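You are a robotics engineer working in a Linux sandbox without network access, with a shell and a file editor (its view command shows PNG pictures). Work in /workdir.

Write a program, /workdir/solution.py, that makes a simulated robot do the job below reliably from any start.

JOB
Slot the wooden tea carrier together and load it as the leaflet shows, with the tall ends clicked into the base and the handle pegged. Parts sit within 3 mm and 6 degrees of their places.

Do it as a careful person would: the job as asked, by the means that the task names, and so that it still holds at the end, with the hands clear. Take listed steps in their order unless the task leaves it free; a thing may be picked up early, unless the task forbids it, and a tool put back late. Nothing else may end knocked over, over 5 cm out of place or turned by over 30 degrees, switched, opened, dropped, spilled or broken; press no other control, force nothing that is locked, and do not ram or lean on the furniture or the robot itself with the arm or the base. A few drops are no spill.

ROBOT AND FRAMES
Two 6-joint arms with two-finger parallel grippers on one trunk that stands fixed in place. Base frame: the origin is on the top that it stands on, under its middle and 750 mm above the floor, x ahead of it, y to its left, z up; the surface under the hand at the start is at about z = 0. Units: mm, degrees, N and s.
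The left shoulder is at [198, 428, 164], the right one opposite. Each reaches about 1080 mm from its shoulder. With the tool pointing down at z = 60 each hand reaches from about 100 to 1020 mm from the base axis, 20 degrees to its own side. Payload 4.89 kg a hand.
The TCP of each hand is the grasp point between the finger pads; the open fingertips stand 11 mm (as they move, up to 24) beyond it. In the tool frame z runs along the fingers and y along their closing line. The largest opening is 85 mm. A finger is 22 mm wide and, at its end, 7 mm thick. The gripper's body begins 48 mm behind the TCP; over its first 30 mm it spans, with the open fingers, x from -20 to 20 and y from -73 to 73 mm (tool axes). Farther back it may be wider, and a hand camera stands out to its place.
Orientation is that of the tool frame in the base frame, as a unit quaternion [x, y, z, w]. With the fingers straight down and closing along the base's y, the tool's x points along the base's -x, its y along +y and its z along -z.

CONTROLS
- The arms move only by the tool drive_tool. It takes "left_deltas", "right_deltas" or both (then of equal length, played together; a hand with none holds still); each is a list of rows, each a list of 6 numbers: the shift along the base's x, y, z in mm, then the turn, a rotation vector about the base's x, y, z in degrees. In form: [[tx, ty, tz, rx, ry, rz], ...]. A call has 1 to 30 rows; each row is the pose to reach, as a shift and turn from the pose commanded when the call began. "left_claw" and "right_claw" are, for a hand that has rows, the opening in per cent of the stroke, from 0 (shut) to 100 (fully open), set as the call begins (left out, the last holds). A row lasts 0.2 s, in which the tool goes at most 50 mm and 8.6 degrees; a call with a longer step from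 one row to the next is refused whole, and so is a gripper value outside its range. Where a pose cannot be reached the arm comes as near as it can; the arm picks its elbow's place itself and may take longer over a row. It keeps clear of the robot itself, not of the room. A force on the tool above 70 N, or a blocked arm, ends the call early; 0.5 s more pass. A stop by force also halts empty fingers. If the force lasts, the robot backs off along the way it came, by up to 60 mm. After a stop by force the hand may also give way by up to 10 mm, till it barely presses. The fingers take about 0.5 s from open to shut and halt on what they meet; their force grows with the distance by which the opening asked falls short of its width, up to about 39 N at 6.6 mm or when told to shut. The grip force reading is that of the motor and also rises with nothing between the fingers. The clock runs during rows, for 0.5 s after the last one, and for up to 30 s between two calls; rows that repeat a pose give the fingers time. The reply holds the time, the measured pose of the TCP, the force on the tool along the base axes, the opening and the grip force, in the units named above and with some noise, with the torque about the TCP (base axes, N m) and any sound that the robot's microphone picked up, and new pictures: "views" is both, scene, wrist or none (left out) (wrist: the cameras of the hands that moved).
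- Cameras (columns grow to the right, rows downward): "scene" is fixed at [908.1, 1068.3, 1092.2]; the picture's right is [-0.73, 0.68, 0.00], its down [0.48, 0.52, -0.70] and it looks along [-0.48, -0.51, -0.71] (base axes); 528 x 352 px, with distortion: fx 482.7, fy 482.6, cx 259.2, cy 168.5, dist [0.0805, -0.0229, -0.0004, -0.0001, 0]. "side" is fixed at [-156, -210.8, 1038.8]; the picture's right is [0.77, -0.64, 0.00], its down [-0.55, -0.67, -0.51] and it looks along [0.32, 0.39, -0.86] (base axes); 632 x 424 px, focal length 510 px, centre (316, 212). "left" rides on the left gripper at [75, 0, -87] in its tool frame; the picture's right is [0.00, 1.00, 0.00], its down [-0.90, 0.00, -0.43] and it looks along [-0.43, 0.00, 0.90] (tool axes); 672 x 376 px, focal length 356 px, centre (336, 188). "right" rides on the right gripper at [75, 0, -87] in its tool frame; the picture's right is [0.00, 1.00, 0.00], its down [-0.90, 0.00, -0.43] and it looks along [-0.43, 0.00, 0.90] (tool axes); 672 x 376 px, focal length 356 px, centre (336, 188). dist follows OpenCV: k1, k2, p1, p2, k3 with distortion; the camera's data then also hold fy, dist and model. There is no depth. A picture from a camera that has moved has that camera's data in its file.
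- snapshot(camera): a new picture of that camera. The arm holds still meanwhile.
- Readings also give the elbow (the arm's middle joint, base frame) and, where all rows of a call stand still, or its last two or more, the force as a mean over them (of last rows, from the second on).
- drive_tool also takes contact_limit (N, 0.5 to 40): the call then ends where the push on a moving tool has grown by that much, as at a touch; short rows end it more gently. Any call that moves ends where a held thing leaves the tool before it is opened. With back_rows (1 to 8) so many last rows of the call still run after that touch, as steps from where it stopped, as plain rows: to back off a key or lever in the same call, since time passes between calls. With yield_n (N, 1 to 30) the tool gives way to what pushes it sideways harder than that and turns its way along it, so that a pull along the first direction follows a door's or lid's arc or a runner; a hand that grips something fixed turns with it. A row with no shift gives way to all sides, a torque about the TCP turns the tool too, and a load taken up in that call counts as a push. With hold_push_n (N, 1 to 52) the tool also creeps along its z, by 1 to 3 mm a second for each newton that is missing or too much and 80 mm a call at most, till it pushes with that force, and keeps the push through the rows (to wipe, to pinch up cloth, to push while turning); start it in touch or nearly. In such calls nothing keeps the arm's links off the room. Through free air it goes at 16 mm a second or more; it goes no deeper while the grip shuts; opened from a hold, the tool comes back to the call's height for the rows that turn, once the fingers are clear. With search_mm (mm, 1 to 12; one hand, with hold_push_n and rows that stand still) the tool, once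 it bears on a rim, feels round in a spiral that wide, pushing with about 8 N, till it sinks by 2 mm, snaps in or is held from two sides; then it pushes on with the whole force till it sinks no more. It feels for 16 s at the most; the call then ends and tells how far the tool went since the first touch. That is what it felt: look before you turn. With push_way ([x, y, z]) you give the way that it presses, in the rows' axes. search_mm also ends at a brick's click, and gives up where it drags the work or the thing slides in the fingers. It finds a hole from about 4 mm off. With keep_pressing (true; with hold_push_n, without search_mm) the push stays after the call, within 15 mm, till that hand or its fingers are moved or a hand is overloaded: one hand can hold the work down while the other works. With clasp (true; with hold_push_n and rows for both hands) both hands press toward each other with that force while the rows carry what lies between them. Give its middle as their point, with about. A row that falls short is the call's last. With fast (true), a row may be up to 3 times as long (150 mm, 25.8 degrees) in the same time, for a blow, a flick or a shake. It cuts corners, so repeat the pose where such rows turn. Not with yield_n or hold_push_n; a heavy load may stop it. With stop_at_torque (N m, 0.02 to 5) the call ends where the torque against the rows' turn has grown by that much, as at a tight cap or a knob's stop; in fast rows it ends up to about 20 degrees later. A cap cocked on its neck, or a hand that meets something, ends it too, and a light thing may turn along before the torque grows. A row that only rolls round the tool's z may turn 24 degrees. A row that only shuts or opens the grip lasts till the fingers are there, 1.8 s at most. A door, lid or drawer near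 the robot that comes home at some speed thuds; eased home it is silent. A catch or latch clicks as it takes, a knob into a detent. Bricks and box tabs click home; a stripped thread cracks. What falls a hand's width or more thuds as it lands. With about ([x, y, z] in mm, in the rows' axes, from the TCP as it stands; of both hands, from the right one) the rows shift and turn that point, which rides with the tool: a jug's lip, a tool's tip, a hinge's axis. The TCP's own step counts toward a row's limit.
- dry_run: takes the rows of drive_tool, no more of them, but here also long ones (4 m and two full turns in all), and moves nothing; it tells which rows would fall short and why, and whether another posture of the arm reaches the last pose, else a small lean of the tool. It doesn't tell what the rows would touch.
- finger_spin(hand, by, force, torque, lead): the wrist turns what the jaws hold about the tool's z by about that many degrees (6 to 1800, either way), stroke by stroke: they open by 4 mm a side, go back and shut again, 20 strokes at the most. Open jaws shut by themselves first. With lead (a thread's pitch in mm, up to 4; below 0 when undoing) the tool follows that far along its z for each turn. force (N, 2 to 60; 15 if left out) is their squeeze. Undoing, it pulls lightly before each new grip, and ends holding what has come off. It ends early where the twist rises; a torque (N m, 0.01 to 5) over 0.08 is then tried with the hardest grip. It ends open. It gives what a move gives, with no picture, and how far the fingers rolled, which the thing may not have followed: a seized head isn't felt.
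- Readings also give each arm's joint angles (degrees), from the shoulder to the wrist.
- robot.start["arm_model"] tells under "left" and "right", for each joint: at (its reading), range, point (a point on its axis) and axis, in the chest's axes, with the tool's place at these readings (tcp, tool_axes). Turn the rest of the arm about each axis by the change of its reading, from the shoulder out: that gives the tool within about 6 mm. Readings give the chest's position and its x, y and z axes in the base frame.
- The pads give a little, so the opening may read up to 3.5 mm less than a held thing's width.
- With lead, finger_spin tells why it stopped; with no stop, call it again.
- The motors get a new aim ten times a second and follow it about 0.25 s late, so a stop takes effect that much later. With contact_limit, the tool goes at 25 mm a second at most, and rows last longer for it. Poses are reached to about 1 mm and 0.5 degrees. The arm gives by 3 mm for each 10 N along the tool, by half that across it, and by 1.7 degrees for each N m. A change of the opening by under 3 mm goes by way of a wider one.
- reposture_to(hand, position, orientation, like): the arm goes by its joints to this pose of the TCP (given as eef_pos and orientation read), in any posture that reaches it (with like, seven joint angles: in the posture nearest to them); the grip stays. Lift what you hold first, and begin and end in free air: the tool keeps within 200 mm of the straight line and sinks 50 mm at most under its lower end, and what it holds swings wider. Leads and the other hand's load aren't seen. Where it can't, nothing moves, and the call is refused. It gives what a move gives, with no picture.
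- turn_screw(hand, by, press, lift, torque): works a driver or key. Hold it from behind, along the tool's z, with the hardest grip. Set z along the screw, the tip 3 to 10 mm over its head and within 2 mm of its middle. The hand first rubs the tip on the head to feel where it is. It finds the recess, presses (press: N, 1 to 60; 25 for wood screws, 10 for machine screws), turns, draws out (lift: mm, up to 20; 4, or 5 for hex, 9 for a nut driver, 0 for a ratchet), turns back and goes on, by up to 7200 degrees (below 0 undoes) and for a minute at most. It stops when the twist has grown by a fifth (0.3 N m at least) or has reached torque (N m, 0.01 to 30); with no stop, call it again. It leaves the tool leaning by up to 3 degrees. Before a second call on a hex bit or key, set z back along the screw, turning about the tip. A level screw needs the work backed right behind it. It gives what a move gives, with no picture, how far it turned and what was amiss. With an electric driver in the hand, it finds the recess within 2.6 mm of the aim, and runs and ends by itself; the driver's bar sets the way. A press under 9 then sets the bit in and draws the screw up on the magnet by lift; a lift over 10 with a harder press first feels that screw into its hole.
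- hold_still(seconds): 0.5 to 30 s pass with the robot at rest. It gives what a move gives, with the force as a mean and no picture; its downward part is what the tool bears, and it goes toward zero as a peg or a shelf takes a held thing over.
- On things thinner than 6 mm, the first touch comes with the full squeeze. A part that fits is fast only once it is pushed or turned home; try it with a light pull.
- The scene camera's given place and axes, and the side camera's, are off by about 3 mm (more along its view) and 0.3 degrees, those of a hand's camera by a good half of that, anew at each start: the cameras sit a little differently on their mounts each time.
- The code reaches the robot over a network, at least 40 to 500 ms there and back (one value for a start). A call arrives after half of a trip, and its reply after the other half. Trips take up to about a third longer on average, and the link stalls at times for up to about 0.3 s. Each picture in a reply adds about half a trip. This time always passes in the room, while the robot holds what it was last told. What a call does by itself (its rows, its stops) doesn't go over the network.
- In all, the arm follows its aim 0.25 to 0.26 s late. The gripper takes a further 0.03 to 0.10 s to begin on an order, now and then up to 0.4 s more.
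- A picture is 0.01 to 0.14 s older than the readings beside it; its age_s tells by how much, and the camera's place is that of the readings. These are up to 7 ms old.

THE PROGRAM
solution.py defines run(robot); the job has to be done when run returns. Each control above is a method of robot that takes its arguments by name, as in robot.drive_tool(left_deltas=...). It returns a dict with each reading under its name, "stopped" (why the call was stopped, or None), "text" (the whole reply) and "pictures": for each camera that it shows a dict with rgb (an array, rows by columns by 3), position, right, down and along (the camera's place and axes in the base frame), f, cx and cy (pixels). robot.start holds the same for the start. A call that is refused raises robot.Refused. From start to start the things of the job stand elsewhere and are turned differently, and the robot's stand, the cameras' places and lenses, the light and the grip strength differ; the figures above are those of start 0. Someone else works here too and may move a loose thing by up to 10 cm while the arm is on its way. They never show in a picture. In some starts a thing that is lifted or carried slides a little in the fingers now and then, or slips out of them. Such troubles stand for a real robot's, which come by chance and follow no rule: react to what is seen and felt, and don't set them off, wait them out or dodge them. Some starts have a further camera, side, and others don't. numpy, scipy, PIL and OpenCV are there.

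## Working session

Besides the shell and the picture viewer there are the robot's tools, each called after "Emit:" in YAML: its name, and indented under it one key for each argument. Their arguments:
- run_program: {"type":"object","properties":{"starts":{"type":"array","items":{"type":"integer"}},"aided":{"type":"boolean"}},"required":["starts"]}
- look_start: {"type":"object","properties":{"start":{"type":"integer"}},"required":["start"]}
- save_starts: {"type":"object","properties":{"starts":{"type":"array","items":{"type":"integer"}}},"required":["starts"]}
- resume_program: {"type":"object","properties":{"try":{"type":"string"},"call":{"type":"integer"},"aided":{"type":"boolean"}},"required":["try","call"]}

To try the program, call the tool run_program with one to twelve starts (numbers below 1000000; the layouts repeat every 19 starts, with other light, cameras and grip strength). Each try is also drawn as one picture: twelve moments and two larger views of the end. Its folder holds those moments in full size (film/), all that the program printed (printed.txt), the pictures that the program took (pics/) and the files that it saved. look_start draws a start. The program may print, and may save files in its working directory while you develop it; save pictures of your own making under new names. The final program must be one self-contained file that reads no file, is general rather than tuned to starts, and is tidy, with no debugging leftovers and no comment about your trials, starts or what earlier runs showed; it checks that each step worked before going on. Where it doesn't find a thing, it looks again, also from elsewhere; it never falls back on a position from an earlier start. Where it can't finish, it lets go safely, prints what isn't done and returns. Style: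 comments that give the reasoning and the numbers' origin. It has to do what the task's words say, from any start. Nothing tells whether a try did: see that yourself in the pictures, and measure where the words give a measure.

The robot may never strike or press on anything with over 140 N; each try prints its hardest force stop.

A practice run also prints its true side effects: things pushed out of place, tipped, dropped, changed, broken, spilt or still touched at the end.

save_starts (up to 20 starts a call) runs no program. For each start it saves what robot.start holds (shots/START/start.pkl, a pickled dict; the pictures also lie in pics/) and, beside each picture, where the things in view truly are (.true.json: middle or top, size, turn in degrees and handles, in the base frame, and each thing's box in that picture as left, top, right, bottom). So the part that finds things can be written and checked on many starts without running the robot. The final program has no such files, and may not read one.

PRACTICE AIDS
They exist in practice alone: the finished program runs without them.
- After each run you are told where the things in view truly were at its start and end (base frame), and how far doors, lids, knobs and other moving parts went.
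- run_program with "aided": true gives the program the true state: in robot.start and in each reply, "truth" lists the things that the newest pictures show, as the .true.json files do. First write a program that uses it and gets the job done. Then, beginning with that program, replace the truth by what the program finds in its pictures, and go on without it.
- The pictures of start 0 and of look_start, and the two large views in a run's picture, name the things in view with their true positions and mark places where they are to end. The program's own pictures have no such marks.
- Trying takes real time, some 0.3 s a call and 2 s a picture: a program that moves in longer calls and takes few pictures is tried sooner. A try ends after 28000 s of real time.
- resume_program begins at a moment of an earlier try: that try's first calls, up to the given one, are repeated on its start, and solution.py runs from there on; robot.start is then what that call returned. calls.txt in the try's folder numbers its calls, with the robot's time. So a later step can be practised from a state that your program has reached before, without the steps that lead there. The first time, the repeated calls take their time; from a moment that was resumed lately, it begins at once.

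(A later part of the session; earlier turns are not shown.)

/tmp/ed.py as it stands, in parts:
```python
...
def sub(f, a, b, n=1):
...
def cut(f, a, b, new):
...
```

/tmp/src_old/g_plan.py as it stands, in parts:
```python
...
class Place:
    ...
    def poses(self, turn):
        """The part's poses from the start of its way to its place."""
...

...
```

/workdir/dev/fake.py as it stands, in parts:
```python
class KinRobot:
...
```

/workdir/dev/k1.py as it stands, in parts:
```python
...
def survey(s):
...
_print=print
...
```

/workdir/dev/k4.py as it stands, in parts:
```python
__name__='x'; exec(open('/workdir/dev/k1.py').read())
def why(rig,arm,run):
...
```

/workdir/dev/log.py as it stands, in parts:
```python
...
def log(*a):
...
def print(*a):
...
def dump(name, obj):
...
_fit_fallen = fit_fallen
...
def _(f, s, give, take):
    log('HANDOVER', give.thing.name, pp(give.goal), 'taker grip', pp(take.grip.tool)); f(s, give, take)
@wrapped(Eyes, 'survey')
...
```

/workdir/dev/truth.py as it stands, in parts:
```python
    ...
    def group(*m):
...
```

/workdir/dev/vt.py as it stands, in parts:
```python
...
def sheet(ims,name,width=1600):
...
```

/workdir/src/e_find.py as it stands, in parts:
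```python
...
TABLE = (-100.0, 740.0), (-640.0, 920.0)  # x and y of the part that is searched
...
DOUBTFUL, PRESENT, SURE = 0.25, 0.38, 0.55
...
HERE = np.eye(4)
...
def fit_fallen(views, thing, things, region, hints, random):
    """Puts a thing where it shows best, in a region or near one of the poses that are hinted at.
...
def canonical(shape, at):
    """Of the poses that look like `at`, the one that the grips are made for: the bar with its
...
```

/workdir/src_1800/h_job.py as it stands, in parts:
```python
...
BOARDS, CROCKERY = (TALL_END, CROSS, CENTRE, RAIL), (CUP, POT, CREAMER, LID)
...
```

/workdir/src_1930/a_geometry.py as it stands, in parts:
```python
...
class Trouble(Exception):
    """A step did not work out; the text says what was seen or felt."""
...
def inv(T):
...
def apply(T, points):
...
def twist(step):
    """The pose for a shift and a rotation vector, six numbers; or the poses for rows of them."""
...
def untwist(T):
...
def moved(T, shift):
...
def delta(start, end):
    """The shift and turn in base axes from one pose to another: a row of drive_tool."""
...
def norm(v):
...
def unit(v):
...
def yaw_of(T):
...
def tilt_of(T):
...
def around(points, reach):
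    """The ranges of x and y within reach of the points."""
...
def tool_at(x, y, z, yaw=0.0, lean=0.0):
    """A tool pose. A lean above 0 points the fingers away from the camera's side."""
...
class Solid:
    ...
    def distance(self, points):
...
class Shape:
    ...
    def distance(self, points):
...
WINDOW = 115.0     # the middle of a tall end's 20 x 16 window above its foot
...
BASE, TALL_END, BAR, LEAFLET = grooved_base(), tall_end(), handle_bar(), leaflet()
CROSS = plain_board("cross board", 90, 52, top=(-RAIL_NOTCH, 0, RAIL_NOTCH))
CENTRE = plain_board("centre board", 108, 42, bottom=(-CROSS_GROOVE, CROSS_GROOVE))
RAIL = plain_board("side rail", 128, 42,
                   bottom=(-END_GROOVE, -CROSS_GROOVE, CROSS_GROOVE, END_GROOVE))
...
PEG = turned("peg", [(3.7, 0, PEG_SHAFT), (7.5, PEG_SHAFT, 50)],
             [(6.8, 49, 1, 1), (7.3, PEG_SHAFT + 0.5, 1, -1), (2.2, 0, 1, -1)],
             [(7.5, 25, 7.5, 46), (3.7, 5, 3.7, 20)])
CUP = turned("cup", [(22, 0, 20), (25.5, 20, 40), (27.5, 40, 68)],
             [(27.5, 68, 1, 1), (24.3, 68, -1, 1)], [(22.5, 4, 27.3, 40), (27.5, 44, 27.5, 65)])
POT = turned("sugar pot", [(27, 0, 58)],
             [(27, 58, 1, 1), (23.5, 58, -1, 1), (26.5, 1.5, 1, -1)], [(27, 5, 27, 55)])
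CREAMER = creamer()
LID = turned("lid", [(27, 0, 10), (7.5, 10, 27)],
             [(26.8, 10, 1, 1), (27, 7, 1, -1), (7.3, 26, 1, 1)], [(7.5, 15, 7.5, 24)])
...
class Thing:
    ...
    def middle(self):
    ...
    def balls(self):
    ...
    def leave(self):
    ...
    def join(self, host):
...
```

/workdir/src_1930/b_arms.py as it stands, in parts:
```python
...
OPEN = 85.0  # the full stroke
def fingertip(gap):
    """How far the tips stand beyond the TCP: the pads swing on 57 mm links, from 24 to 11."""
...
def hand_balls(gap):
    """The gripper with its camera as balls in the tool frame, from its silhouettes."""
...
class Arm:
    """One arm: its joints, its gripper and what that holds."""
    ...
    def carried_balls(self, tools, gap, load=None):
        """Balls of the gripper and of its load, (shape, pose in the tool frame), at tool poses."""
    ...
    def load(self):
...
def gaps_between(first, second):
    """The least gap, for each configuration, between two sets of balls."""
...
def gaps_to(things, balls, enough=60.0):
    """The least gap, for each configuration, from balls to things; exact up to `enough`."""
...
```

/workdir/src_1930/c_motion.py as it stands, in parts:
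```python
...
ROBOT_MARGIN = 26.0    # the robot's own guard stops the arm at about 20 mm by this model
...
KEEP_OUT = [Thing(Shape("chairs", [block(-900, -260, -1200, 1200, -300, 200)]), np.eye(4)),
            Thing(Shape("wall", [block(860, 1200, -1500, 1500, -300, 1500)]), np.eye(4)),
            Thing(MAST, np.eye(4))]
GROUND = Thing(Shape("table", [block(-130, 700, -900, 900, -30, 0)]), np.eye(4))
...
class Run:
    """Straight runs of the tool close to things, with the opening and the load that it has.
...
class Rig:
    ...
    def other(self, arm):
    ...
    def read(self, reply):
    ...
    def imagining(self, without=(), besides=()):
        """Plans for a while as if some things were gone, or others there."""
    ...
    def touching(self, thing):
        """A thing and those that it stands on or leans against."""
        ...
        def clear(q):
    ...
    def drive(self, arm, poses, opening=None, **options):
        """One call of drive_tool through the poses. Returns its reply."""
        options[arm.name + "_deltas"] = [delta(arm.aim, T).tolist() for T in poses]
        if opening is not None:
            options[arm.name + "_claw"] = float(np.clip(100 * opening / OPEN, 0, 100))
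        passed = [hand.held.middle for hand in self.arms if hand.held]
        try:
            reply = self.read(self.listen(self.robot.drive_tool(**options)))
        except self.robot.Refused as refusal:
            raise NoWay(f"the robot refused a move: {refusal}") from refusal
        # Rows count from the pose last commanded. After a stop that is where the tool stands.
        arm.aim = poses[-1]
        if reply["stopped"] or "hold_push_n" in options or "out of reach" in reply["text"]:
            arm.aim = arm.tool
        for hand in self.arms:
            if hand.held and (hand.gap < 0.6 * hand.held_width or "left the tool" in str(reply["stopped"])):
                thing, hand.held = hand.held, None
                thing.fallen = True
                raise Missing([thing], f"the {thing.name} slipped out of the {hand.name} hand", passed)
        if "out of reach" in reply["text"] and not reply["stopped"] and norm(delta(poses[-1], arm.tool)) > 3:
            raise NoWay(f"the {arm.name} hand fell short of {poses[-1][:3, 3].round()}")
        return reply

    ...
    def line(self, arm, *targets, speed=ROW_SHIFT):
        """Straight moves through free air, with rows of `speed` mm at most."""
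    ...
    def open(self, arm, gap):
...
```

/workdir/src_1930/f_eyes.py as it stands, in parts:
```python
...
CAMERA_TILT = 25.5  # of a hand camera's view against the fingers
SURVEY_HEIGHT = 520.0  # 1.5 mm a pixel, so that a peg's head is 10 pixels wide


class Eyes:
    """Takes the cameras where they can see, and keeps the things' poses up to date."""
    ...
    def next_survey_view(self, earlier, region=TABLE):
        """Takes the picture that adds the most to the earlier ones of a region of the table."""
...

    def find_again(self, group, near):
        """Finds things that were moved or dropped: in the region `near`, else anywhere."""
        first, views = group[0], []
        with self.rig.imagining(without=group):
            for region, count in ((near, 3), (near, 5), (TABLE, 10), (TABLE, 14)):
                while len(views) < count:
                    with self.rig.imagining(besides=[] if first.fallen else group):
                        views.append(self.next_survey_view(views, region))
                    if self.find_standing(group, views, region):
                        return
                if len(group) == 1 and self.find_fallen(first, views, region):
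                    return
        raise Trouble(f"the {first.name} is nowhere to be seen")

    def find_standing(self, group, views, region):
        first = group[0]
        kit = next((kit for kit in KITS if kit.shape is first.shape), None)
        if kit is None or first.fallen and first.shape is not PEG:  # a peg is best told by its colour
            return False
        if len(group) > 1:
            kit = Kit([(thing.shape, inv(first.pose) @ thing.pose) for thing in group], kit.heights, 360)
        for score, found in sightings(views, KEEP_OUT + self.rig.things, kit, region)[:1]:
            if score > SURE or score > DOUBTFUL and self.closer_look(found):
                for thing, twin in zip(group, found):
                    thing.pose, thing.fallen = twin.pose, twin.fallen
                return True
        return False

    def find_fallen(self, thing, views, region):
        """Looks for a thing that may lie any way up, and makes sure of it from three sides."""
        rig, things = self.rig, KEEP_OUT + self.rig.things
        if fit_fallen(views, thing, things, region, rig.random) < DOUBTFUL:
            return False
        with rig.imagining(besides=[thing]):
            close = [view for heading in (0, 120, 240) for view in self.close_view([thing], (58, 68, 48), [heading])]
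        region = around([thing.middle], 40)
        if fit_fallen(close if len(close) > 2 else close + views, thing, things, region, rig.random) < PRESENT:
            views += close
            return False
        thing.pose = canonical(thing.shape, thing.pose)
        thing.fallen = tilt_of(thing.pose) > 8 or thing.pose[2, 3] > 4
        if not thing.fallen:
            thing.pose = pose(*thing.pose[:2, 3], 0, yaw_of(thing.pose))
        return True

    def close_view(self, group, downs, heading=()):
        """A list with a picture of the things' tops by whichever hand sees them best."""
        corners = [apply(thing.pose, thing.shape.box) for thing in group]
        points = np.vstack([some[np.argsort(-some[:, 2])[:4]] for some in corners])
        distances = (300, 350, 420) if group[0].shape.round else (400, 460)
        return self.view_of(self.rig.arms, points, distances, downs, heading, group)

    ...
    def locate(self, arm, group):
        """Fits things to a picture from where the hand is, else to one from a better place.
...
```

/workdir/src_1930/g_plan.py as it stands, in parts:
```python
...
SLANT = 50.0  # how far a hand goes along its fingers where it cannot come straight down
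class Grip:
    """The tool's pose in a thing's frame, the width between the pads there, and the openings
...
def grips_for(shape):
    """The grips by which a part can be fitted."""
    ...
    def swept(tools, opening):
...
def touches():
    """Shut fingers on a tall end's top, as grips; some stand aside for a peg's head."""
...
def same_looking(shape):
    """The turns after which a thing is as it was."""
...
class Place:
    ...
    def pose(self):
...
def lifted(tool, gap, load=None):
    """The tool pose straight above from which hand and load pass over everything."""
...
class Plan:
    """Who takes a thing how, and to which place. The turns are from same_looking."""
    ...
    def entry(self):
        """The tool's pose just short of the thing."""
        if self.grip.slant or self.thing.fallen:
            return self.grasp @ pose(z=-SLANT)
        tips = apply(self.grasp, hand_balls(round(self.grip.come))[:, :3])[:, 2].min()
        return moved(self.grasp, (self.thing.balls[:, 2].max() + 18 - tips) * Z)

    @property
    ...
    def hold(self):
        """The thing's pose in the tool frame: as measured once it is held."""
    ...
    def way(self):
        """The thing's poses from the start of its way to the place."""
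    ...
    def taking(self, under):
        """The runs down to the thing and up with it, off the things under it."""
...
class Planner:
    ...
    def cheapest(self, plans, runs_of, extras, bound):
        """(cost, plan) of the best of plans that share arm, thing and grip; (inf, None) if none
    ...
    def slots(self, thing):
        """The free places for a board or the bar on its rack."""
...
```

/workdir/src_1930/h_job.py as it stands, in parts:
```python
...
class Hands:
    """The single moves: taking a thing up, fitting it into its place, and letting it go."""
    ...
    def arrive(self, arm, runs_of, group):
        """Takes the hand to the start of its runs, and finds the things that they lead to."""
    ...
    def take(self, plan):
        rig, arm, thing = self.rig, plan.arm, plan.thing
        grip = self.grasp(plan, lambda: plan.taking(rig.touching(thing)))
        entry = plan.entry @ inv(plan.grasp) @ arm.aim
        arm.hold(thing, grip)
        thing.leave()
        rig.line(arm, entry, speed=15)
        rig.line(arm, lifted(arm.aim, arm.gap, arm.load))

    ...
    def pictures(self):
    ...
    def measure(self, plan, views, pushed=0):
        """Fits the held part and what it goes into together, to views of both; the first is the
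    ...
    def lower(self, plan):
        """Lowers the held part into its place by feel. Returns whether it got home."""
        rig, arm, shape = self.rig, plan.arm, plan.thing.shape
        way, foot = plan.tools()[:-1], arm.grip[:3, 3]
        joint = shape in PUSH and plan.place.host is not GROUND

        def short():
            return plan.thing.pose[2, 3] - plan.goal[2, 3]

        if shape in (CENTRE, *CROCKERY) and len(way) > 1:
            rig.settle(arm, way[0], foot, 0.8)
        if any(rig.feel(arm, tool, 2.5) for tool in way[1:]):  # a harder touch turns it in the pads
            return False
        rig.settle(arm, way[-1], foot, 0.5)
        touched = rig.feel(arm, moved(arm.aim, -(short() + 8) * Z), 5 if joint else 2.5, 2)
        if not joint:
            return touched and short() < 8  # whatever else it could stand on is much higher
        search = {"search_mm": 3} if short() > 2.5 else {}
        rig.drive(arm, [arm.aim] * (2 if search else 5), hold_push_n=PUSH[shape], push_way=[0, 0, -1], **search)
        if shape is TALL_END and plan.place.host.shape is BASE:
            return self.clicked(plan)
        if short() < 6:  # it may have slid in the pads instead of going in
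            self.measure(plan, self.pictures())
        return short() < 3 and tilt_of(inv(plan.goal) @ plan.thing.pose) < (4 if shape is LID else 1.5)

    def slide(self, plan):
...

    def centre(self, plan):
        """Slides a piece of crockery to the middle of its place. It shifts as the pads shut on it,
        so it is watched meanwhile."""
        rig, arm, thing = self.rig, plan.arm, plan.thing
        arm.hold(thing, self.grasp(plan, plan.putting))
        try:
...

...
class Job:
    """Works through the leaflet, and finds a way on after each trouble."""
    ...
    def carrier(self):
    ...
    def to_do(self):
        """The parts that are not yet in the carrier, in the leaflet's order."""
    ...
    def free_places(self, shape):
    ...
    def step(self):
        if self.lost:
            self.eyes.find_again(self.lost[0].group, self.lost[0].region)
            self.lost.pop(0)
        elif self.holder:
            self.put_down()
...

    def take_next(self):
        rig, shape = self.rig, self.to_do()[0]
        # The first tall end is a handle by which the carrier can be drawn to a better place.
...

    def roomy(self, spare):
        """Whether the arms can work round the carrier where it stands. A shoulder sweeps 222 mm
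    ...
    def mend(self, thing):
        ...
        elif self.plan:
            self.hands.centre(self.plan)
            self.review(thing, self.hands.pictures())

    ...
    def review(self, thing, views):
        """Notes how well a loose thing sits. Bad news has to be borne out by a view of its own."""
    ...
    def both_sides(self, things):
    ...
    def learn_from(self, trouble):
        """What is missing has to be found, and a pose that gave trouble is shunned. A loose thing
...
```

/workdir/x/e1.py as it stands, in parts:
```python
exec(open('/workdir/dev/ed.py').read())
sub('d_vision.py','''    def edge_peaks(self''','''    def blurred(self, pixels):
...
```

```bash
cd /workdir && cat > x/e2.py <<'E'
exec(open('/workdir/dev/ed.py').read())
# --- late report of a loss ---
sub('c_motion.py','''        if "out of reach" in reply["text"] and not reply["stopped"] and''','''        if "left the tool" in str(reply["stopped"]):  # the late word of a loss that was already felt
            return self.drive(arm, poses, opening, **options)
        if "out of reach" in reply["text"] and not reply["stopped"] and''')
# --- finding again ---
cut('f_eyes.py','    def find_again(self','    def find_standing(','''    def find_again(self, group, near, hints):
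        """Finds things that were moved or dropped: in the region `near`, else anywhere. The hints
        are poses in which a dropped thing would be partly hidden."""
        first, views = group[0], []
        with self.rig.imagining(without=group):
            for region, count in ((near, 3), (near, 2), (TABLE, 5), (TABLE, 4)):
                for _ in range(count):
                    with self.rig.imagining(besides=[] if first.fallen else group):
                        views.append(self.next_survey_view(views, region))
                    if self.find_standing(group, views, region):
                        return
                if len(group) == 1 and self.find_fallen(first, views, region, hints):
                    return
        raise Trouble(f"the {first.name} is nowhere to be seen")

''')
cut('f_eyes.py','    def find_fallen(self','    def close_view(','''    def find_fallen(self, thing, views, region, hints):
        """Looks for a thing that may lie any way up, and makes sure of it from three sides. Its
        slope and height show best in views across its length."""
        rig, things, believed, close = self.rig, KEEP_OUT + self.rig.things, thing.pose, []
        if fit_fallen(views, thing, things, region, hints, rig.random) > DOUBTFUL:
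            length = yaw_of(thing.pose @ pose(pitch=90 * thing.shape.round))
            with rig.imagining(besides=[thing]):
                for turn, downs in ((90, (50, 60, 70)), (270, (60, 50, 70)), (35, (45, 55, 70))):
                    close += self.close_view([thing], downs, [length + turn])
            views += close
        if not close or fit_fallen(close if len(close) > 2 else views, thing, things, around([thing.middle], 40),
                                   [thing.pose, *hints], rig.random) < PRESENT:
            thing.pose = believed
            return False
        thing.pose = canonical(thing.shape, thing.pose)
        thing.fallen = tilt_of(thing.pose) > UPRIGHT or thing.pose[2, 3] > 4
        if not thing.fallen:
            thing.pose = pose(*thing.pose[:2, 3], 0, yaw_of(thing.pose))
        return True

''')
sub('f_eyes.py','''        distances = (300, 350, 420) if group[0].shape.round else (400, 460)
''','''        distances = (240, 300, 400) if group[0].shape is PEG else (300, 350, 420) if group[0].shape.round else (400, 460)
''')
sub('f_eyes.py','''SURVEY_HEIGHT = 520.0  # 1.5 mm a pixel, so that a peg's head is 10 pixels wide
''','''SURVEY_HEIGHT = 520.0  # 1.5 mm a pixel, so that a peg's head is 10 pixels wide
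UPRIGHT = 8.0  # the tilt up to which a thing may in truth stand straight
''')
# --- job ---
sub('h_job.py','''            self.eyes.find_again(self.lost[0].group, self.lost[0].region)
            self.lost.pop(0)
''','''            self.recover()
''')
sub('h_job.py','''    def take_next(self):
''','''    def recover(self):
        """Finds what is missing. A part may have dropped back into its rack, or into its place."""
        missing, thing = self.lost[0], self.lost[0].group[0]
        places = self.free_places(thing.shape) if self.to_do()[:1] == [thing.shape] else []
        self.eyes.find_again(missing.group, missing.region,
                             [place.pose for place in places + self.planner.slots(thing)])
        self.lost.pop(0)
        for place, turn in itertools.product(places, same_looking(thing.shape)):
            off, slack = delta(place.pose @ turn, thing.pose), (6, 15) if thing.shape in CROCKERY else (3, 8)
            if norm(off[:3]) < slack[0] and norm(off[3:]) < (1.5 if thing.shape in BOARDS else slack[1]):
                self.book(thing, place, turn)
                if thing.shape in CROCKERY:
                    self.review(thing, self.both_sides([thing]))
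                print(f"The {thing.name} has dropped into its place.")
                return

    def book(self, thing, place, turn):
        """Counts a thing as part of the carrier."""
        thing.pose, thing.fallen = place.pose @ turn, False
        thing.join(place.host)
        self.places[thing] = self.places.get(place.host, HERE) @ place.at @ turn

    def take_next(self):
''')
sub('h_job.py','''    def centre(self, plan):
        """Slides a piece of crockery to the middle of its place. It shifts as the pads shut on it,
        so it is watched meanwhile."""''','''    def centre(self, plan, locate):
        """Slides a piece of crockery to the middle of its place. It shifts as the pads shut on it,
        so it is watched meanwhile; locate(thing, views) tells where it stands."""''')
sub('h_job.py','''                self.measure(plan, self.pictures())
                off = inv(thing.pose) @ plan.goal
''','''                locate(thing, self.pictures())
                arm.grip, off = inv(arm.tool) @ thing.pose, inv(thing.pose) @ plan.goal
''')
sub('h_job.py','self.hands.centre(self.plan)','self.hands.centre(self.plan, self.error_of)')
sub('h_job.py','''        entry = plan.entry @ inv(plan.grasp) @ arm.aim
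        arm.hold(thing, grip)
        thing.leave()
        rig.line(arm, entry, speed=15)
''','''        way_out = plan.way_out @ inv(plan.grasp) @ arm.aim
        arm.hold(thing, grip)
        thing.leave()
        rig.line(arm, way_out, speed=15)
''')
# --- plan ---
sub('g_plan.py','''        if self.grip.slant or self.thing.fallen:
            return self.grasp @ pose(z=-SLANT)
        tips = apply(self.grasp, hand_balls(round(self.grip.come))[:, :3])[:, 2].min()
        return moved(self.grasp, (self.thing.balls[:, 2].max() + 18 - tips) * Z)
''','''        if self.grip.slant or self.grip.rough or self.thing.held_out or tilt_of(self.thing.pose) > UPRIGHT:
            return self.grasp @ pose(z=-SLANT)
        tips = apply(self.grasp, hand_balls(round(self.grip.come))[:, :3])[:, 2].min()
        return moved(self.grasp, (self.thing.balls[:, 2].max() + 18 - tips) * Z)

    @property
    def way_out(self):
        """Where the tool takes the thing slowly. What has dropped in from above comes out that way."""
        return moved(self.grasp, SLANT * Z) if self.thing.fallen and not self.grip.slant else self.entry
''')
E
grep -n "held_out\|\.fallen" src/*.py | cut -c1-170
```

```text
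src/a_geometry.py:407:        self.fallen = False  # whether it may lie any way up, and on anything
src/c_motion.py:300:                thing.fallen = True
src/e_find.py:102:            thing.group, thing.fallen = group, tilt_of(frame) > 45
src/f_eyes.py:188:                    with self.rig.imagining(besides=[] if first.fallen else group):
src/f_eyes.py:199:        if kit is None or first.fallen and first.shape is not PEG:  # a peg is best told by its colour
src/f_eyes.py:206:                    thing.pose, thing.fallen = twin.pose, twin.fallen
src/f_eyes.py:222:        thing.fallen = tilt_of(thing.pose) > 8 or thing.pose[2, 3] > 4
src/f_eyes.py:223:        if not thing.fallen:
src/g_plan.py:182:        if self.grip.slant or self.thing.fallen:
src/g_plan.py:208:                    gripped=[thing] if grip.inside or not thing.fallen else [], margin=1.5),
src/g_plan.py:266:            extras = grip.cost + np.where(slants < 80, thing.fallen * slants / 4, np.inf)
src/g_plan.py:362:        for thing in (thing for thing in things if thing.fallen):
src/g_plan.py:365:        standing = [thing for thing in things if not thing.fallen]
src/h_job.py:83:        if not self.eyes.confirm(thing.group, views, 3) and not thing.fallen:  # that may lie half hidden
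src/h_job.py:120:        thing.fallen = True
src/h_job.py:296:        thing.pose, thing.fallen = plan.goal, tilt_of(plan.goal) > 1
src/h_job.py:472:        crockery = [thing for thing in others if thing.shape in CROCKERY and not thing.fallen]
src/h_job.py:534:        elif thing.fallen:  # it will have toppled
src/h_job.py:624:                plan.thing.fallen = True
```

```bash
cd /workdir && python3 - <<'E'
s=open('x/e2.py').read()
i=s.index('        for place, turn in itertools.product(places, same_looking'); j=s.index("    def take_next(self):\n''')")
s=s[:i]+'''        limits = (3, 3, 3, 4, 1, 3) if thing.shape in BOARDS else (5, 5, 5, UPRIGHT, UPRIGHT, 15)
        for place, turn in itertools.product(places, same_looking(thing.shape)):
            if np.all(np.abs(untwist(inv(place.pose @ turn) @ thing.pose)) < limits):
                thing.pose, thing.fallen = place.pose @ turn, False
                thing.join(place.host)
                self.places[thing] = inv(self.carrier[0].pose) @ thing.pose
                if thing.shape in (BAR, *CROCKERY):
                    self.review(thing, self.both_sides([thing]))
                print(f"The {thing.name} has dropped into its place.")
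                return

'''+s[j:]
s=s.replace("if self.grip.slant or self.grip.rough or self.thing.held_out or tilt_of(self.thing.pose) > UPRIGHT:","if self.slant:")
s=s.replace("if self.thing.fallen and not self.grip.slant else","if self.thing.fallen else")
s=s.replace("                self.places[thing] = inv(self.carrier[0].pose) @ thing.pose\n","                self.places[thing] = self.places.get(place.host, HERE) @ place.at @ turn\n")
s+='''
sub('g_plan.py',"""        self.turn_in, self.place, self.turn_out = turn_in, place, turn_out
""","""        self.turn_in, self.place, self.turn_out = turn_in, place, turn_out
        self.slant = grip.slant or tilt_of(thing.pose) > UPRIGHT
""")
sub('g_plan.py',"""        thing, grip, tool, entry = self.thing, self.grip, self.grasp, self.entry
""","""        thing, grip, tool, entry, out = self.thing, self.grip, self.grasp, self.entry, self.way_out
""")
sub('g_plan.py',"Run([tool, entry, lifted(entry, grip.width, load)]","Run([tool, out, lifted(out, grip.width, load)]")
sub('g_plan.py',"            take.turn_in = turn\\n","            take.turn_in, take.slant = turn, True\\n")
sub('h_job.py',"        thing.fallen = True\\n        self.arrive(giver","        self.arrive(giver")
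cut('g_plan.py','def hands_apart(','def touches():',\'\'\'def swept(tools, gap):
    """Half of the hand's balls at each of the tool poses."""
    balls = hand_balls(round(gap))[::2]
    return np.vstack([np.c_[apply(tool, balls[:, :3]), balls[:, 3]] for tool in tools])


@functools.cache
def takers(shape):
    """The proper grips with their turns, and the hand's balls for each."""
    options = list(itertools.product(grips_for(shape), same_looking(shape)[::3 if shape.round else 1]))
    balls = [swept([turn @ grip.tool], grip.come) for grip, turn in options]
    return options, np.array([np.resize(some, (max(map(len, balls)), 4)) for some in balls])


def hands_apart(shape, tool, gap):
    """(gap, grip, turn) for the proper grips that leave room for a hand that holds the thing
    at `tool` and then draws back; the cheapest first."""
    options, balls = takers(shape)
    gaps = gaps_between(balls, swept([tool, tool @ pose(z=-SLANT)], gap))
    return sorted(((gap, *option) for gap, option in zip(gaps, options) if gap > ROBOT_MARGIN + 4),
                  key=lambda option: option[1].cost - min(option[0], 50))


def sites_on(shape):
    """Where a thing that has fallen can be pinched: a frame whose y is the line on which the pads
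    shut, the width there, how far the tips may reach past that line, and a cost."""
    length, _, height = shape.high
    if shape.round:
        waists = {CUP: ((52, 55), (34, 53), (14, 47)), POT: ((44, 54), (29, 54), (14, 54)),
                  CREAMER: ((60, 43), (16, 53)), LID: ((19, 15), (6, 54)), PEG: ((37, 15), (10, 7.4))}[shape]
        turns = range(0, 180 if shape is CREAMER else 1, 30)
        # From end to end, and off the pads' middle, for one that has rolled up against something.
        return ([(pose(z=z, yaw=yaw), width, (9, 4), 0) for z, width in waists for yaw in turns]
                + [(pose(z=height / 2, yaw=yaw, roll=90), height, (9, 4), 20) for yaw in turns])
    if shape is BAR:
        return [(pose(x, 0, 7, roll=roll), width, (5,), x / 10) for x in (0, 35, 70, 105)
                for roll, width in ((0, 18), (90, 14))]
    # One that lies flat offers only its edges, 8 mm high.
    places, edge = np.linspace(0, length - 12, 7), min(height, 52)
    sites = [(pose(x, 0, z), 8, (10,), x / 10) for x in places[::2] for z in (10, edge - 10)]
    sites += [(pose(x, 0, edge / 2, roll=90), edge, (2.5,), x / 10) for x in places]
    return sites + [(pose(z=113, yaw=90), 48, (2.5,), 0), (pose(z=WINDOW), 8, (20,), 0)] * (shape is TALL_END)


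@functools.cache
def rough_grips(shape):
    """Grips from all sides, for a thing that has fallen."""
    grips = []
    for site, width, bites, cost in sites_on(shape):
        endwise = shape.round and abs(site[2, 1]) > 0.9
        for yaw, lean, aside, bite in itertools.product(
                (0, 180), [0] if endwise else range(0, 360, 15), (0, -6, 6) if endwise else [0], bites):
            tool = site @ tool_at(0, 0, 0, yaw, lean) @ pose(aside, 0, bite - fingertip(width))
            balls = hand_balls(round(width + 10))
            if np.min(shape.distance(apply(tool, balls[:, :3])) - balls[:, 3]) > 2:
                # What stands firm is set upright if it is held from its top; else it is handed over.
                upright = shape in (BAR, *CROCKERY) and tool[2, 2] < -0.4
                room = 0 if upright else max([0] + [gap for gap, _, _ in hands_apart(shape, tool, width + 18)])
                total = cost + abs(aside) + 2 * (bites[0] - bite) + (0 if upright else 20 + 1.5 * max(55 - room, 0))
                for extra, come in ((0, min(width + 18, OPEN)), (15, width + 8)):
                    grips.append(Grip(total + extra, tool, width, come, come, slant=True, rough=True))
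    return grips


\'\'\')
cut('g_plan.py','        best, grips_of = None, rough_grips','                more, put = self.best_put',\'\'\'        rig, best, grips_of = self.rig, None, rough_grips if places is None else grips_for
        under = {thing: rig.touching(thing) for thing in things}
        options = [(grip, thing) for thing in things for grip in grips_of(thing.shape)]
        for grip, thing in sorted(options, key=lambda option: option[0].cost):
            turns = same_looking(thing.shape)
            grasps = thing.pose @ turns @ grip.tool
            slants = np.degrees(np.arccos(np.clip(-grasps[:, 2, 2], -1, 1)))
            extras = grip.cost + np.where(slants < 80, thing.fallen * slants / 4, np.inf)
            free = extras < bound
            if free.any():  # most grips fail by the hand alone, which is soon checked
                hands = Arm.carried_balls(grasps[free], grip.come)[0]
                free[free] = gaps_to([GROUND] + [other for other in rig.things if other is not thing], hands, 1) > 0
            for arm in rig.arms if free.any() else ():
                cost, plan = self.cheapest([Plan(arm, thing, grip, turn) for turn in turns[free]],
                                           lambda plan: plan.taking(under[thing]), extras[free], bound)
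\'\'\')
sub('g_plan.py',"""        return [np.eye(4)]
    return [pose(yaw=yaw) for yaw in range(0, 360, 15 if shape.round else 180)]
""","""        return HERE[None]
    return np.array([pose(yaw=yaw) for yaw in range(0, 360, 15 if shape.round else 180)])
""")
sub('g_plan.py','def same_looking(','@functools.cache\\ndef same_looking(')
sub('b_arms.py','    def carried_balls(self, tools, gap, load=None):','    @staticmethod\\n    def carried_balls(tools, gap, load=None):')
sub('/workdir/dev/log.py','def fit_fallen(views, thing, things, region, random):','def fit_fallen(views, thing, things, region, hints, random):')
sub('/workdir/dev/log.py','_fit_fallen(views, thing, things, region, random)','_fit_fallen(views, thing, things, region, hints, random)')
sub('/workdir/dev/log.py','dump(name, (thing, things, views, region))','dump(name, (thing, things, views, region)); pickle.dump(hints, open(name + "h.pkl", "wb"))')
sub('/workdir/dev/k3.py','def find_again(s,group,near)','def find_again(s,group,near,hints)')
'''
open('x/e2.py','w').write(s)
E
cp -r src src_2115 && python3 x/e2.py && cat dev/k1.py && python3 - <<'E'
exec(open('/workdir/dev/vt.py').read())
for s in (TALL_END,CROSS,CENTRE,RAIL,BAR,PEG,CUP,POT,CREAMER,LID):
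    t=time.time(); g=rough_grips(s); print(s.name,len(g),round(time.time()-t,1),np.percentile([x.cost for x in g],[0,25,50,75,100]))
E
```

```text
"whole job on the kinematic stand-in, with seeing and feeling left out"
import warnings; warnings.simplefilter('ignore')
exec(open('/workdir/dev/vt.py').read()); exec(open('/workdir/dev/fake.py').read())
def look(s,arm):
    s.robot.pics+=1
    return Sight(arm,s.rig.other(arm),arm.tool,arm.q,s.robot.start['pictures'][arm.name])
Eyes.look=look; Eyes.confirm=lambda *a,**k: True
def fit(*a,**k): pass
def support(*a,**k): return 1
Hands.measure=lambda *a,**k: None
def lower(s,plan): s.rig.clicks+=plan.thing.shape is TALL_END; s.rig.line(plan.arm,plan.putting()[0].poses[-1]); return True
Hands.lower=lower; Hands.slide=lambda s,p: lower(s,p); Hands.peg=lambda s,p: lower(s,p); Hands.peg_top=lambda *a: 0
Job.inspect=lambda s: setattr(s,"inspected",True); Job.error_of=lambda *a: 0
_grasp=Hands.grasp
def grasp(s,plan,r):
    s.rig.robot.width=plan.grip.width
    lean=np.degrees(np.arccos(-plan.grasp[2,2]))
    out.append(f'{plan.thing.name[:3]}:{plan.arm.name[0]}'+(f'{lean:.0f}' if lean>1 else '')+('>?' if plan.place is None else '>T' if plan.place.host is GROUND else '')+(f'>{pp(inv(plan.thing.pose)@plan.place.pose)[[0,1,3]].round()}' if plan.place and plan.thing.group[0].shape is BASE else ''))
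    return _grasp(s,plan,r)
Hands.grasp=grasp
_watch=Hands.watch
def watch(s,plan,**a):
    v=_watch(s,plan,**a)
    if v and a: out.append('(T%s)'%(inv(plan.thing.pose)@v[0].camera)[:3,3].round())
    if not v: out.append('(noview%s)'%('T' if a else ''))
    return v
Hands.watch=watch
def survey(s):
    s.rig.things=layout(n)
    for a in s.rig.arms: s.rig.line(a,moved(a.tool,(420-a.tool[2,3])*Z))
Eyes.survey=survey
_print=print
def print(*a,**k):
    if not a[0].startswith('The'): out.append('<<'+a[0]+'>>')
PATIENCE=1
if __name__=='__main__':
  for n in map(int,sys.argv[1:]):
    rb=KinRobot(n); out=[]; t0=time.time(); run(rb)
    _print(n,f'{time.time()-t0:.0f}s calls {rb.calls} rows {rb.rows} pics {rb.pics}',' '.join(out),flush=True)
tall end 600 0.3 [ 20.    27.8   41.5   67.25 125.3 ]
cross board 960 2.0 [ 22.6   33.23  42.8  102.5  125.3 ]
centre board 960 1.9 [ 25.85  41.4   65.54 108.9  127.1 ]
side rail 904 2.7 [ 20.    27.73  35.76  42.73 129.1 ]
handle bar 472 0.6 [ 0.  21.5 30.5 38.5 45.5]
peg 352 2.2 [102.5 112.5 117.5 127.5 153.5]
cup 548 2.3 [  0.    20.    41.86  60.47 153.5 ]
sugar pot 576 2.7 [  0.    15.    44.15  63.87 153.5 ]
creamer 1920 2.3 [  0.    15.    38.89 102.5  153.5 ]
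lid 228 0.4 [  0.    15.    64.12 112.5  153.5 ]
```

```bash
cd /workdir && cat > dev/k5.py <<'E'
"recovery from plausible rest poses on the kinematic stand-in: k5.py layout count kind..."
__name__='x'; exec(open('/workdir/dev/k1.py').read())
import traceback
_shut=Hands.shut_on
def shut(s,plan):
    s.rig.robot.width=plan.grip.width
    if s.rig.other(plan.arm).held: out.append('HANDOVER')
    return _shut(s,plan)
Hands.shut_on=shut
def find_again(s,group,near,hints):
    out.append('REFIND'); t=group[0]; t.pose=settle(t.shape,t.pose,[o for o in s.rig.things if o is not t],np.random.default_rng(0),lift=2); t.fallen=tilt_of(t.pose)>8 or t.pose[2,3]>4
Eyes.find_again=find_again
def dense(shape):
    if shape in BOARDS:
        P=np.array([(x,y,z) for x in np.linspace(shape.low[0],shape.high[0],25) for y in (-4,4) for z in np.linspace(0,shape.high[2],9)]); return P[shape.distance(P)<1e-6]
    if shape is BAR: return np.array([(x,y,z) for x in np.linspace(-146,146,40) for y in (-9,9) for z in (0,14)])
    return shape.corners
def settle(shape,at,others,rng,lift=0):
    P=dense(shape)-shape.middle; F=moved(at@pose(*shape.middle),lift*Z); others=[o for o in others+KEEP_OUT if norm(o.middle-F[:3,3])<o.shape.radius+400]+[GROUND]
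    def gaps(Fs):
        Q=P@Fs[:,:3,:3].transpose(0,2,1)+Fs[:,None,:3,3]; return gaps_to(others,np.insert(Q,3,0,2),1)
    while gaps(F[None])[0]<0: F=moved(F,3*Z)
    while gaps(moved(F,-2*Z)[None])[0]>0: F=moved(F,-2*Z)
    for i in range(260):
        size=3*.99**i
        st=rng.normal(0,1,(48,6))*np.r_[.7,.7,1,np.full(3,90/shape.radius)]*size*rng.uniform(0.1,1,(48,1))
        Fs=twist(st); Fs[:,:3,:3]=Fs[:,:3,:3]@F[:3,:3]; Fs[:,:3,3]+=F[:3,3]
        e=st[:,2]+.1*norm(st[:,:2]); ok=e<0
        if ok.any():
            ok[ok]=gaps(Fs[ok])>=0
            if ok.any(): F=Fs[np.where(ok,e,9).argmin()]
    return canonical(shape,twist(untwist(F))@pose(*-shape.middle))
KINDS={'tal':TALL_END,'cro':CROSS,'cen':CENTRE,'sid':RAIL,'han':BAR,'peg':PEG,'cup':CUP,'sug':POT,'cre':CREAMER,'lid':LID}
def clone(job):
    ids={id(v):v for v in globals().values() if isinstance(v,(Shape,Thing))}
    return copy.deepcopy(job,dict(ids))
def drop(j,shape,rng):
    t=j.loose(shape)[0]; t.leave(); rig=j.rig; others=[o for o in rig.things if o is not t]
    a,b=t.middle,j.carrier[0].middle
    while True:
        p=a+(b-a)*rng.uniform(0,1)+rng.normal(0,70,3)
        if min(norm(p[:2]-x.hub[:2]) for x in rig.arms)<190 or norm(p[:2])<130 or not 0<p[0]<600: continue
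        at=pose(*p[:2],330,rng.uniform(0,360),rng.normal(0,25),rng.normal(0,50))@pose(*-shape.middle)
        t.pose=settle(shape,at,others,rng)
        if shape.round and abs(t.pose[2,2])<.3 and rng.random()<.5:  # rolls on
            d=unit(np.cross(t.pose[:3,2],Z))*rng.choice([-2,2])
            for _ in range(60):
                if gaps_to(others+KEEP_OUT,np.insert(apply(moved(t.pose,d),shape.corners),3,0,1)[None])[0]<0 or min(norm(t.middle[:2]-x.hub[:2]) for x in rig.arms)<120: break
                t.pose=moved(t.pose,d)
        break
    t.fallen=tilt_of(t.pose)>8 or t.pose[2,3]>4
    if not t.fallen: t.pose=pose(*t.pose[:2,3],0,yaw_of(t.pose))
    return t
def attempt(j,t,label):
    out.clear(); t0=time.time(); p0=t.middle.round(); tilt=tilt_of(t.pose); on=[o.name[:4] for o in j.rig.touching(t) if o is not t]; keep=clone(j); k=j.rig.things.index(t)
    loose=Job.loose; Job.loose=lambda s,sh: [t] if sh is t.shape else loose(s,sh)
    shift=Job.shift_carrier
    if len(j.carrier)>2: Job.shift_carrier=lambda *a: False
    for i in range(12):
        try: j.step()
        except Trouble as e: out.append(f'<<{str(e)[:40]}>>'); j.learn_from(e)
        except Exception: traceback.print_exc(); break
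        if t in j.carrier or sum('<<' in o for o in out)>1: break
    Job.loose=loose; Job.shift_carrier=shift; ok=t in j.carrier
    _print(label,p0,f'tilt {tilt:.0f}',','.join(on),'OK' if ok else 'FAIL',f'{time.time()-t0:.0f}s',' '.join(o for o in out if not o.startswith(('(T','(nov'))),flush=True)
    return ok,keep,k
def save(name,obj):
    ids={id(v):k for k,v in globals().items() if isinstance(v,(type,Shape,Thing)) and k not in('shape','t')}
    class Pk(pickle.Pickler):
        def persistent_id(s,o): return ids.get(id(o))
    with open(name,'wb') as f: Pk(f).dump(obj)
def unsave(name):
    class U(pickle.Unpickler):
        def persistent_load(s,k): return globals()[k]
    return U(open(name,'rb')).load()
out=[]
if sys.argv[1].endswith('.pkl'):
    for f in sys.argv[1:]:
        j,k=unsave(f); attempt(j,j.rig.things[k],os.path.basename(f)[:-4] if 'os' in globals() else f.split('/')[-1][:-4])
elif sys.argv[1]!='lib':
    n=int(sys.argv[1]); rb=KinRobot(n); job=Job(rb); job.eyes.survey(); rng=np.random.default_rng(n)
    for kind in sys.argv[3:] or list(KINDS):
        shape=KINDS[kind]
        while job.to_do()[0] is not shape or job.holder or len(job.carrier)==2 and not job.roomy(0): job.step()
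        for c in range(int(sys.argv[2])):
            j=clone(job); t=drop(j,shape,rng); ok,keep,k=attempt(j,t,f'{n}_{kind}{c}')
            if not ok: save(f'/workdir/kf/{n}_{kind}{c}.pkl',(keep,k))
E
mkdir -p kf; cat dev/fake.py | head -40; (OMP_NUM_THREADS=1 timeout 560 python3 dev/k5.py 3 3 > kf/3.txt 2>&1 & OMP_NUM_THREADS=1 timeout 560 python3 dev/k5.py 8 3 > kf/8.txt 2>&1; wait); cut -c1-170 kf/3.txt kf/8.txt
```

```text
class KinRobot:
    "kinematic stand-in: rows are reached exactly; pictures are blank"
    class Refused(Exception): pass
    def __init__(s,n):
        s.start=load(f'/workdir/shots/{n}/start.pkl'); s.rig=Rig(s); s.state=dict(s.start); s.n=s.calls=0; s.rows=0; s.pics=0
    def drive_tool(s,**k):
        s.calls+=1
        for a in s.rig.arms:
            rows=k.get(a.name+'_deltas')
            if rows:
                R=np.array([[0]*6]+rows); d=np.array([delta(twist(p),twist(q)) for p,q in zip(R,R[1:])])
                assert len(rows)<=30 and norm(d[:,:3]).max()<=50 and norm(d[:,3:]).max()<=8.6,(len(rows),norm(d[:,:3]).max(),norm(d[:,3:]).max())
                s.rows+=len(rows)
                T=twist(np.array(rows[-1])); T[:3,:3]=T[:3,:3]@a.aim[:3,:3]; T[:3,3]+=a.aim[:3,3]; a.aim=T
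                q=a.solve(T)[0]; assert not np.isnan(q[0]),T
                s.state[a.name+'_eef_pos']=T[:3,3].tolist(); s.state[a.name+'_orientation']=Rotation.from_matrix(T[:3,:3]).as_quat(); s.state[a.name+'_joint angles']=np.insert(q,2,0)
                if a.name+'_claw' in k: s.state[a.name+'_finger_gap']=k[a.name+'_claw']*.85 or s.width
        return dict(s.state,stopped=None,text='')
    def snapshot(s,camera):
        s.pics+=1
        a=[a for a in s.rig.arms if a.name==camera][0]; C=a.aim@a.lens
        return dict(pictures={camera:dict(s.start['pictures'][camera],right=C[:3,0],down=C[:3,1],along=C[:3,2],position=C[:3,3])})
3_tal0 [333. 143.  69.] tilt 135 base OK 2s tal:r1>? HANDOVER
3_tal1 [407. 128.  84.] tilt 1 base OK 1s tal:r1
3_tal2 [343. 236.  21.] tilt 90 base,end ,cros FAIL 3s <<no hand can bring the tall end to its pl>> <<no hand can bring the tall end to its pl>>
3_cro0 [390. 254.  26.] tilt 65 base,end  OK 3s cro:r25>? HANDOVER
3_cro1 [440. 279.  40.] tilt 30 end  OK 3s cro:l28
3_cro2 [447. 213.  34.] tilt 7 end  OK 2s cro:l7
3_cen0 [216.  80.  22.] tilt 88 base,cros FAIL 5s <<no hand can bring the centre board to it>> <<no hand can bring the centre board to it>>
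3_cen1 [135.  63.  59.] tilt 47 cup OK 1s cen:r47
3_cen2 [203. -87.  70.] tilt 90 cup OK 1s cen:r7>? HANDOVER
3_sid0 [ 337. -100.   58.] tilt 44 rail,crea OK 1s sid:l39
3_sid1 [431.  12.  45.] tilt 74 leaf,cros OK 3s sid:r16>? HANDOVER
3_sid2 [351.  36.  80.] tilt 0 cros,tall,cent OK 1s sid:r
3_han0 [477. 194.   8.] tilt 14 end  FAIL 2s <<no hand can bring the handle bar to its >> <<no hand can bring the handle bar to its >>
3_han1 [313. 339.  39.] tilt 43 end ,tall,side OK 6s han:r43>? han:r
3_han2 [362. 476.  30.] tilt 2 end ,bar  OK 2s han:l2
3_peg0 [201.  74.   6.] tilt 90 base FAIL 6s <<no hand can bring the peg to its place>> <<no hand can bring the peg to its place>>
3_peg1 [351. 223.  22.] tilt 33 base,tall OK 1s peg:l38
3_peg2 [260. 237.   6.] tilt 83 base FAIL 4s <<no hand can bring the peg to its place>> <<no hand can bring the peg to its place>>
3_cup0 [345.  52.  43.] tilt 84 base,cros,cent FAIL 50s <<no hand can bring the cup to its place>> <<no hand can bring the cup to its place>>
3_cup1 [194.  49.  25.] tilt 84 base OK 6s cup:r28>? cup:l15
3_cup2 [235.  26.  73.] tilt 58 cros,side OK 5s cup:l17
3_sug0 [ 299. -287.   29.] tilt 0  OK 4s sug:r15
3_sug1 [ 418. -237.   44.] tilt 90 rail OK 2s sug:r79
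3_sug2 [ 262. -228.   25.] tilt 90 crea OK 5s sug:l30>? HANDOVER
3_cre0 [ 416. -223.   54.] tilt 0 rail OK 1s cre:l
3_cre1 [ 335. -180.   25.] tilt 90 rail OK 6s cre:l30>? cre:l
3_cre2 [ 193. -248.   25.] tilt 90  FAIL 14s cre:r32>? REFIND cre:r32>? REFIND cre:r32>? REFIND cre:r32>? REFIND
3_lid0 [313. 199. 144.] tilt 6 tall,hand,peg OK 2s lid:r6
3_lid1 [184. 130.  14.] tilt 0 base OK 1s lid:r
3_lid2 [175. 158.  14.] tilt 0  OK 1s lid:r
8_tal0 [208. 245.  21.] tilt 90 base FAIL 4s <<no hand can bring the tall end to its pl>> <<no hand can bring the tall end to its pl>>
8_tal1 [313. 274.  21.] tilt 91 base,lid OK 3s tal:r>? HANDOVER
8_tal2 [362. 415.  84.] tilt 2 end  OK 1s tal:l2
8_cro0 [244. 528.  17.] tilt 57 end ,cros OK 3s cro:l58>? cro:l
8_cro1 [ 76. 123.  70.] tilt 27 base FAIL 25s <<no hand can bring the cross board to its>> <<no hand can bring the cross board to its>>
8_cro2 [167. 262.  21.] tilt 82 base OK 3s cro:r10>? HANDOVER
8_cen0 [339. -61.  33.] tilt 9 rail OK 1s cen:r9
8_cen1 [163.  28.  20.] tilt 11  OK 1s cen:r11
8_cen2 [113. 120.  69.] tilt 28 cros,cros FAIL 16s <<no hand can bring the centre board to it>> <<no hand can bring the centre board to it>>
8_sid0 [218.  83.  47.] tilt 59 base,tall,cros,cup OK 1s sid:r58
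8_sid1 [ 406. -233.   51.] tilt 14 rail,side OK 3s sid:r14
8_sid2 [295.  10.  19.] tilt 32  OK 4s sid:r32
8_han0 [226. 233.  57.] tilt 49 tall,side OK 2s han:l56
8_han1 [341. 665.  32.] tilt 16 bar  OK 2s han:l16
8_han2 [219. 304.   9.] tilt 85 lid OK 3s han:r5>? HANDOVER
8_peg0 [220. 267.   6.] tilt 90 base FAIL 6s <<no hand can bring the peg to its place>> <<no hand can bring the peg to its place>>
8_peg1 [219. 316.   6.] tilt 82  OK 4s peg:r7>? peg:l
8_peg2 [189. 130.  42.] tilt 0 base FAIL 5s <<no hand can bring the peg to its place>> <<no hand can bring the peg to its place>>
8_cup0 [247.  79.  25.] tilt 84 base OK 5s cup:l37>? HANDOVER
8_cup1 [288.  25.  34.] tilt 0  OK 4s cup:r15
8_cup2 [211.  61.  36.] tilt 56 base,tall,side OK 9s cup:r4>? cup:l15
8_sug0 [118. -80.  29.] tilt 0  OK 3s sug:r15
8_sug1 [ 249. -172.   25.] tilt 90  OK 5s sug:l30>? HANDOVER
8_sug2 [202. -65.  29.] tilt 0  OK 3s sug:r15
8_cre0 [130. 221.  91.] tilt 62 cros,cup,suga OK 2s cre:r33
8_cre1 [108.  97.  69.] tilt 137 cros,side OK 6s cre:l23>? HANDOVER
8_cre2 [385.  47.  25.] tilt 90  OK 4s cre:l61
8_lid0 [292. 263.  14.] tilt 0  OK 1s lid:l
8_lid1 [241. 278.  14.] tilt 0 base OK 1s lid:r
8_lid2 [339. 288.  14.] tilt 0  OK 1s lid:l
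```

```bash
cd /workdir && ls kf && cat dev/map.py | head -30
```

```text
3.txt
3_cen0.pkl
3_cre2.pkl
3_cup0.pkl
3_han0.pkl
3_peg0.pkl
3_peg2.pkl
3_tal2.pkl
8.txt
8_cen2.pkl
8_cro1.pkl
8_peg0.pkl
8_peg2.pkl
8_tal0.pkl
exec(open('/workdir/dev/vt.py').read())
def top_map(things,s=.42,title='',balls=()):
    W,H=int(1500*s),int(900*s); im=np.full((H,W,3),255,np.uint8)
    def P(p): p=np.atleast_2d(p); return np.c_[(850-p[:,1])*s,(720-p[:,0])*s].round().astype(np.int32)
    for t in things+[KEEP_OUT[2]]:
        for so in t.shape.solids[:1 if t.shape is MAST else 9]:
            cv2.polylines(im,[cv2.convexHull(P(apply(t.pose,so.corners)))],True,{TALL_END:(0,0,255),PEG:(0,0,255),BAR:(0,140,0),POT:(255,0,0),LID:(255,100,0),CREAMER:(255,0,255)}.get(t.shape,(0,0,0)))
        if t.shape is CREAMER: cv2.line(im,tuple(P(t.middle)[0]),tuple(P(apply(t.pose,(40,0,0)))[0]),(255,0,255))
        if t.shape in (PEG,LID,POT): cv2.putText(im,t.name[:3],tuple(P(t.middle)[0]+(8,0)),0,.35,(0,0,0))
    for y in (-420,420):
        cv2.circle(im,tuple(P([60,y])[0]),int(77*s),(128,128,128),-1); cv2.circle(im,tuple(P([60,y])[0]),int(205*s),(200,200,200))
    for b in balls: cv2.circle(im,tuple(P(b)[0]),int(b[3]*s),(0,160,255))
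    cv2.putText(im,title,(5,20),0,.7,(0,0,0)); cv2.rectangle(im,(0,0),(W-1,H-1),(0,0,0)); return im
if __name__=='__main__' and len(sys.argv)>1: sheet([top_map(layout(int(n)),title=n) for n in sys.argv[1:]],'a',1920)
```

```bash
cd /workdir && cat > dev/k6.py <<'E'
"draws saved fallen states: k6.py files"
import sys; files=sys.argv[1:]; sys.argv=['x','lib']; exec(open('/workdir/dev/k5.py').read())
from scipy.spatial import ConvexHull
def render(things,t,yaw,down,W=300,H=230,s=.85,balls=()):
    R=pose(yaw=yaw,pitch=down)[:3,:3]; c=t.middle
    im=np.full((H,W,3),235,np.uint8); zb=np.full((H,W),1e9); yy,xx=np.mgrid[:H,:W]
    O=c+(-(xx-W/2)/s)[...,None]*R[:,1]+(-(yy-H/2)/s)[...,None]*R[:,2]-900*R[:,0]
    for o in things:
        if norm(o.middle-c)>o.shape.radius+260: continue
        col=np.array((40,40,255) if o is t else (150,190,215) if not o.shape.round else (200,200,120))
        Ti=inv(o.pose); Ol=apply(Ti,O); d=Ti[:3,:3]@R[:,0]
        for so in o.shape.solids:
            rate=so.normals@d; rate[np.abs(rate)<1e-9]=1e-9; reach=(so.offsets-Ol@so.normals.T)/rate
            en=np.where(rate<0,reach,-1e9); k=en.argmax(-1); en=en.max(-1); le=np.where(rate>0,reach,1e9).min(-1)
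            hit=(en<le)&(en<zb); zb[hit]=en[hit]; n=so.normals@o.pose[:3,:3].T
            im[hit]=(col*(0.65+0.35*(n@unit(np.array([.4,.7,1]))))[k[hit],None]).astype(np.uint8)
    return im
if __name__=='x' and files:
  ims=[]
  for f in files:
    j,k=unsave(f); t=j.rig.things[k]
    a=np.hstack([render(j.rig.things+[KEEP_OUT[2]],t,0,89),render(j.rig.things+[KEEP_OUT[2]],t,np.degrees(np.arctan2(*(j.carrier[0].middle-t.middle)[1::-1]))+30,40)])
    cv2.putText(a,f.split('/')[-1][:-4],(4,14),0,.5,(0,0,0)); ims.append(a)
  sheet(ims,'a',1820)
E
python3 dev/k6.py kf/*.pkl && ls -t v | head -2
```

```text
a.png
sv.png
```

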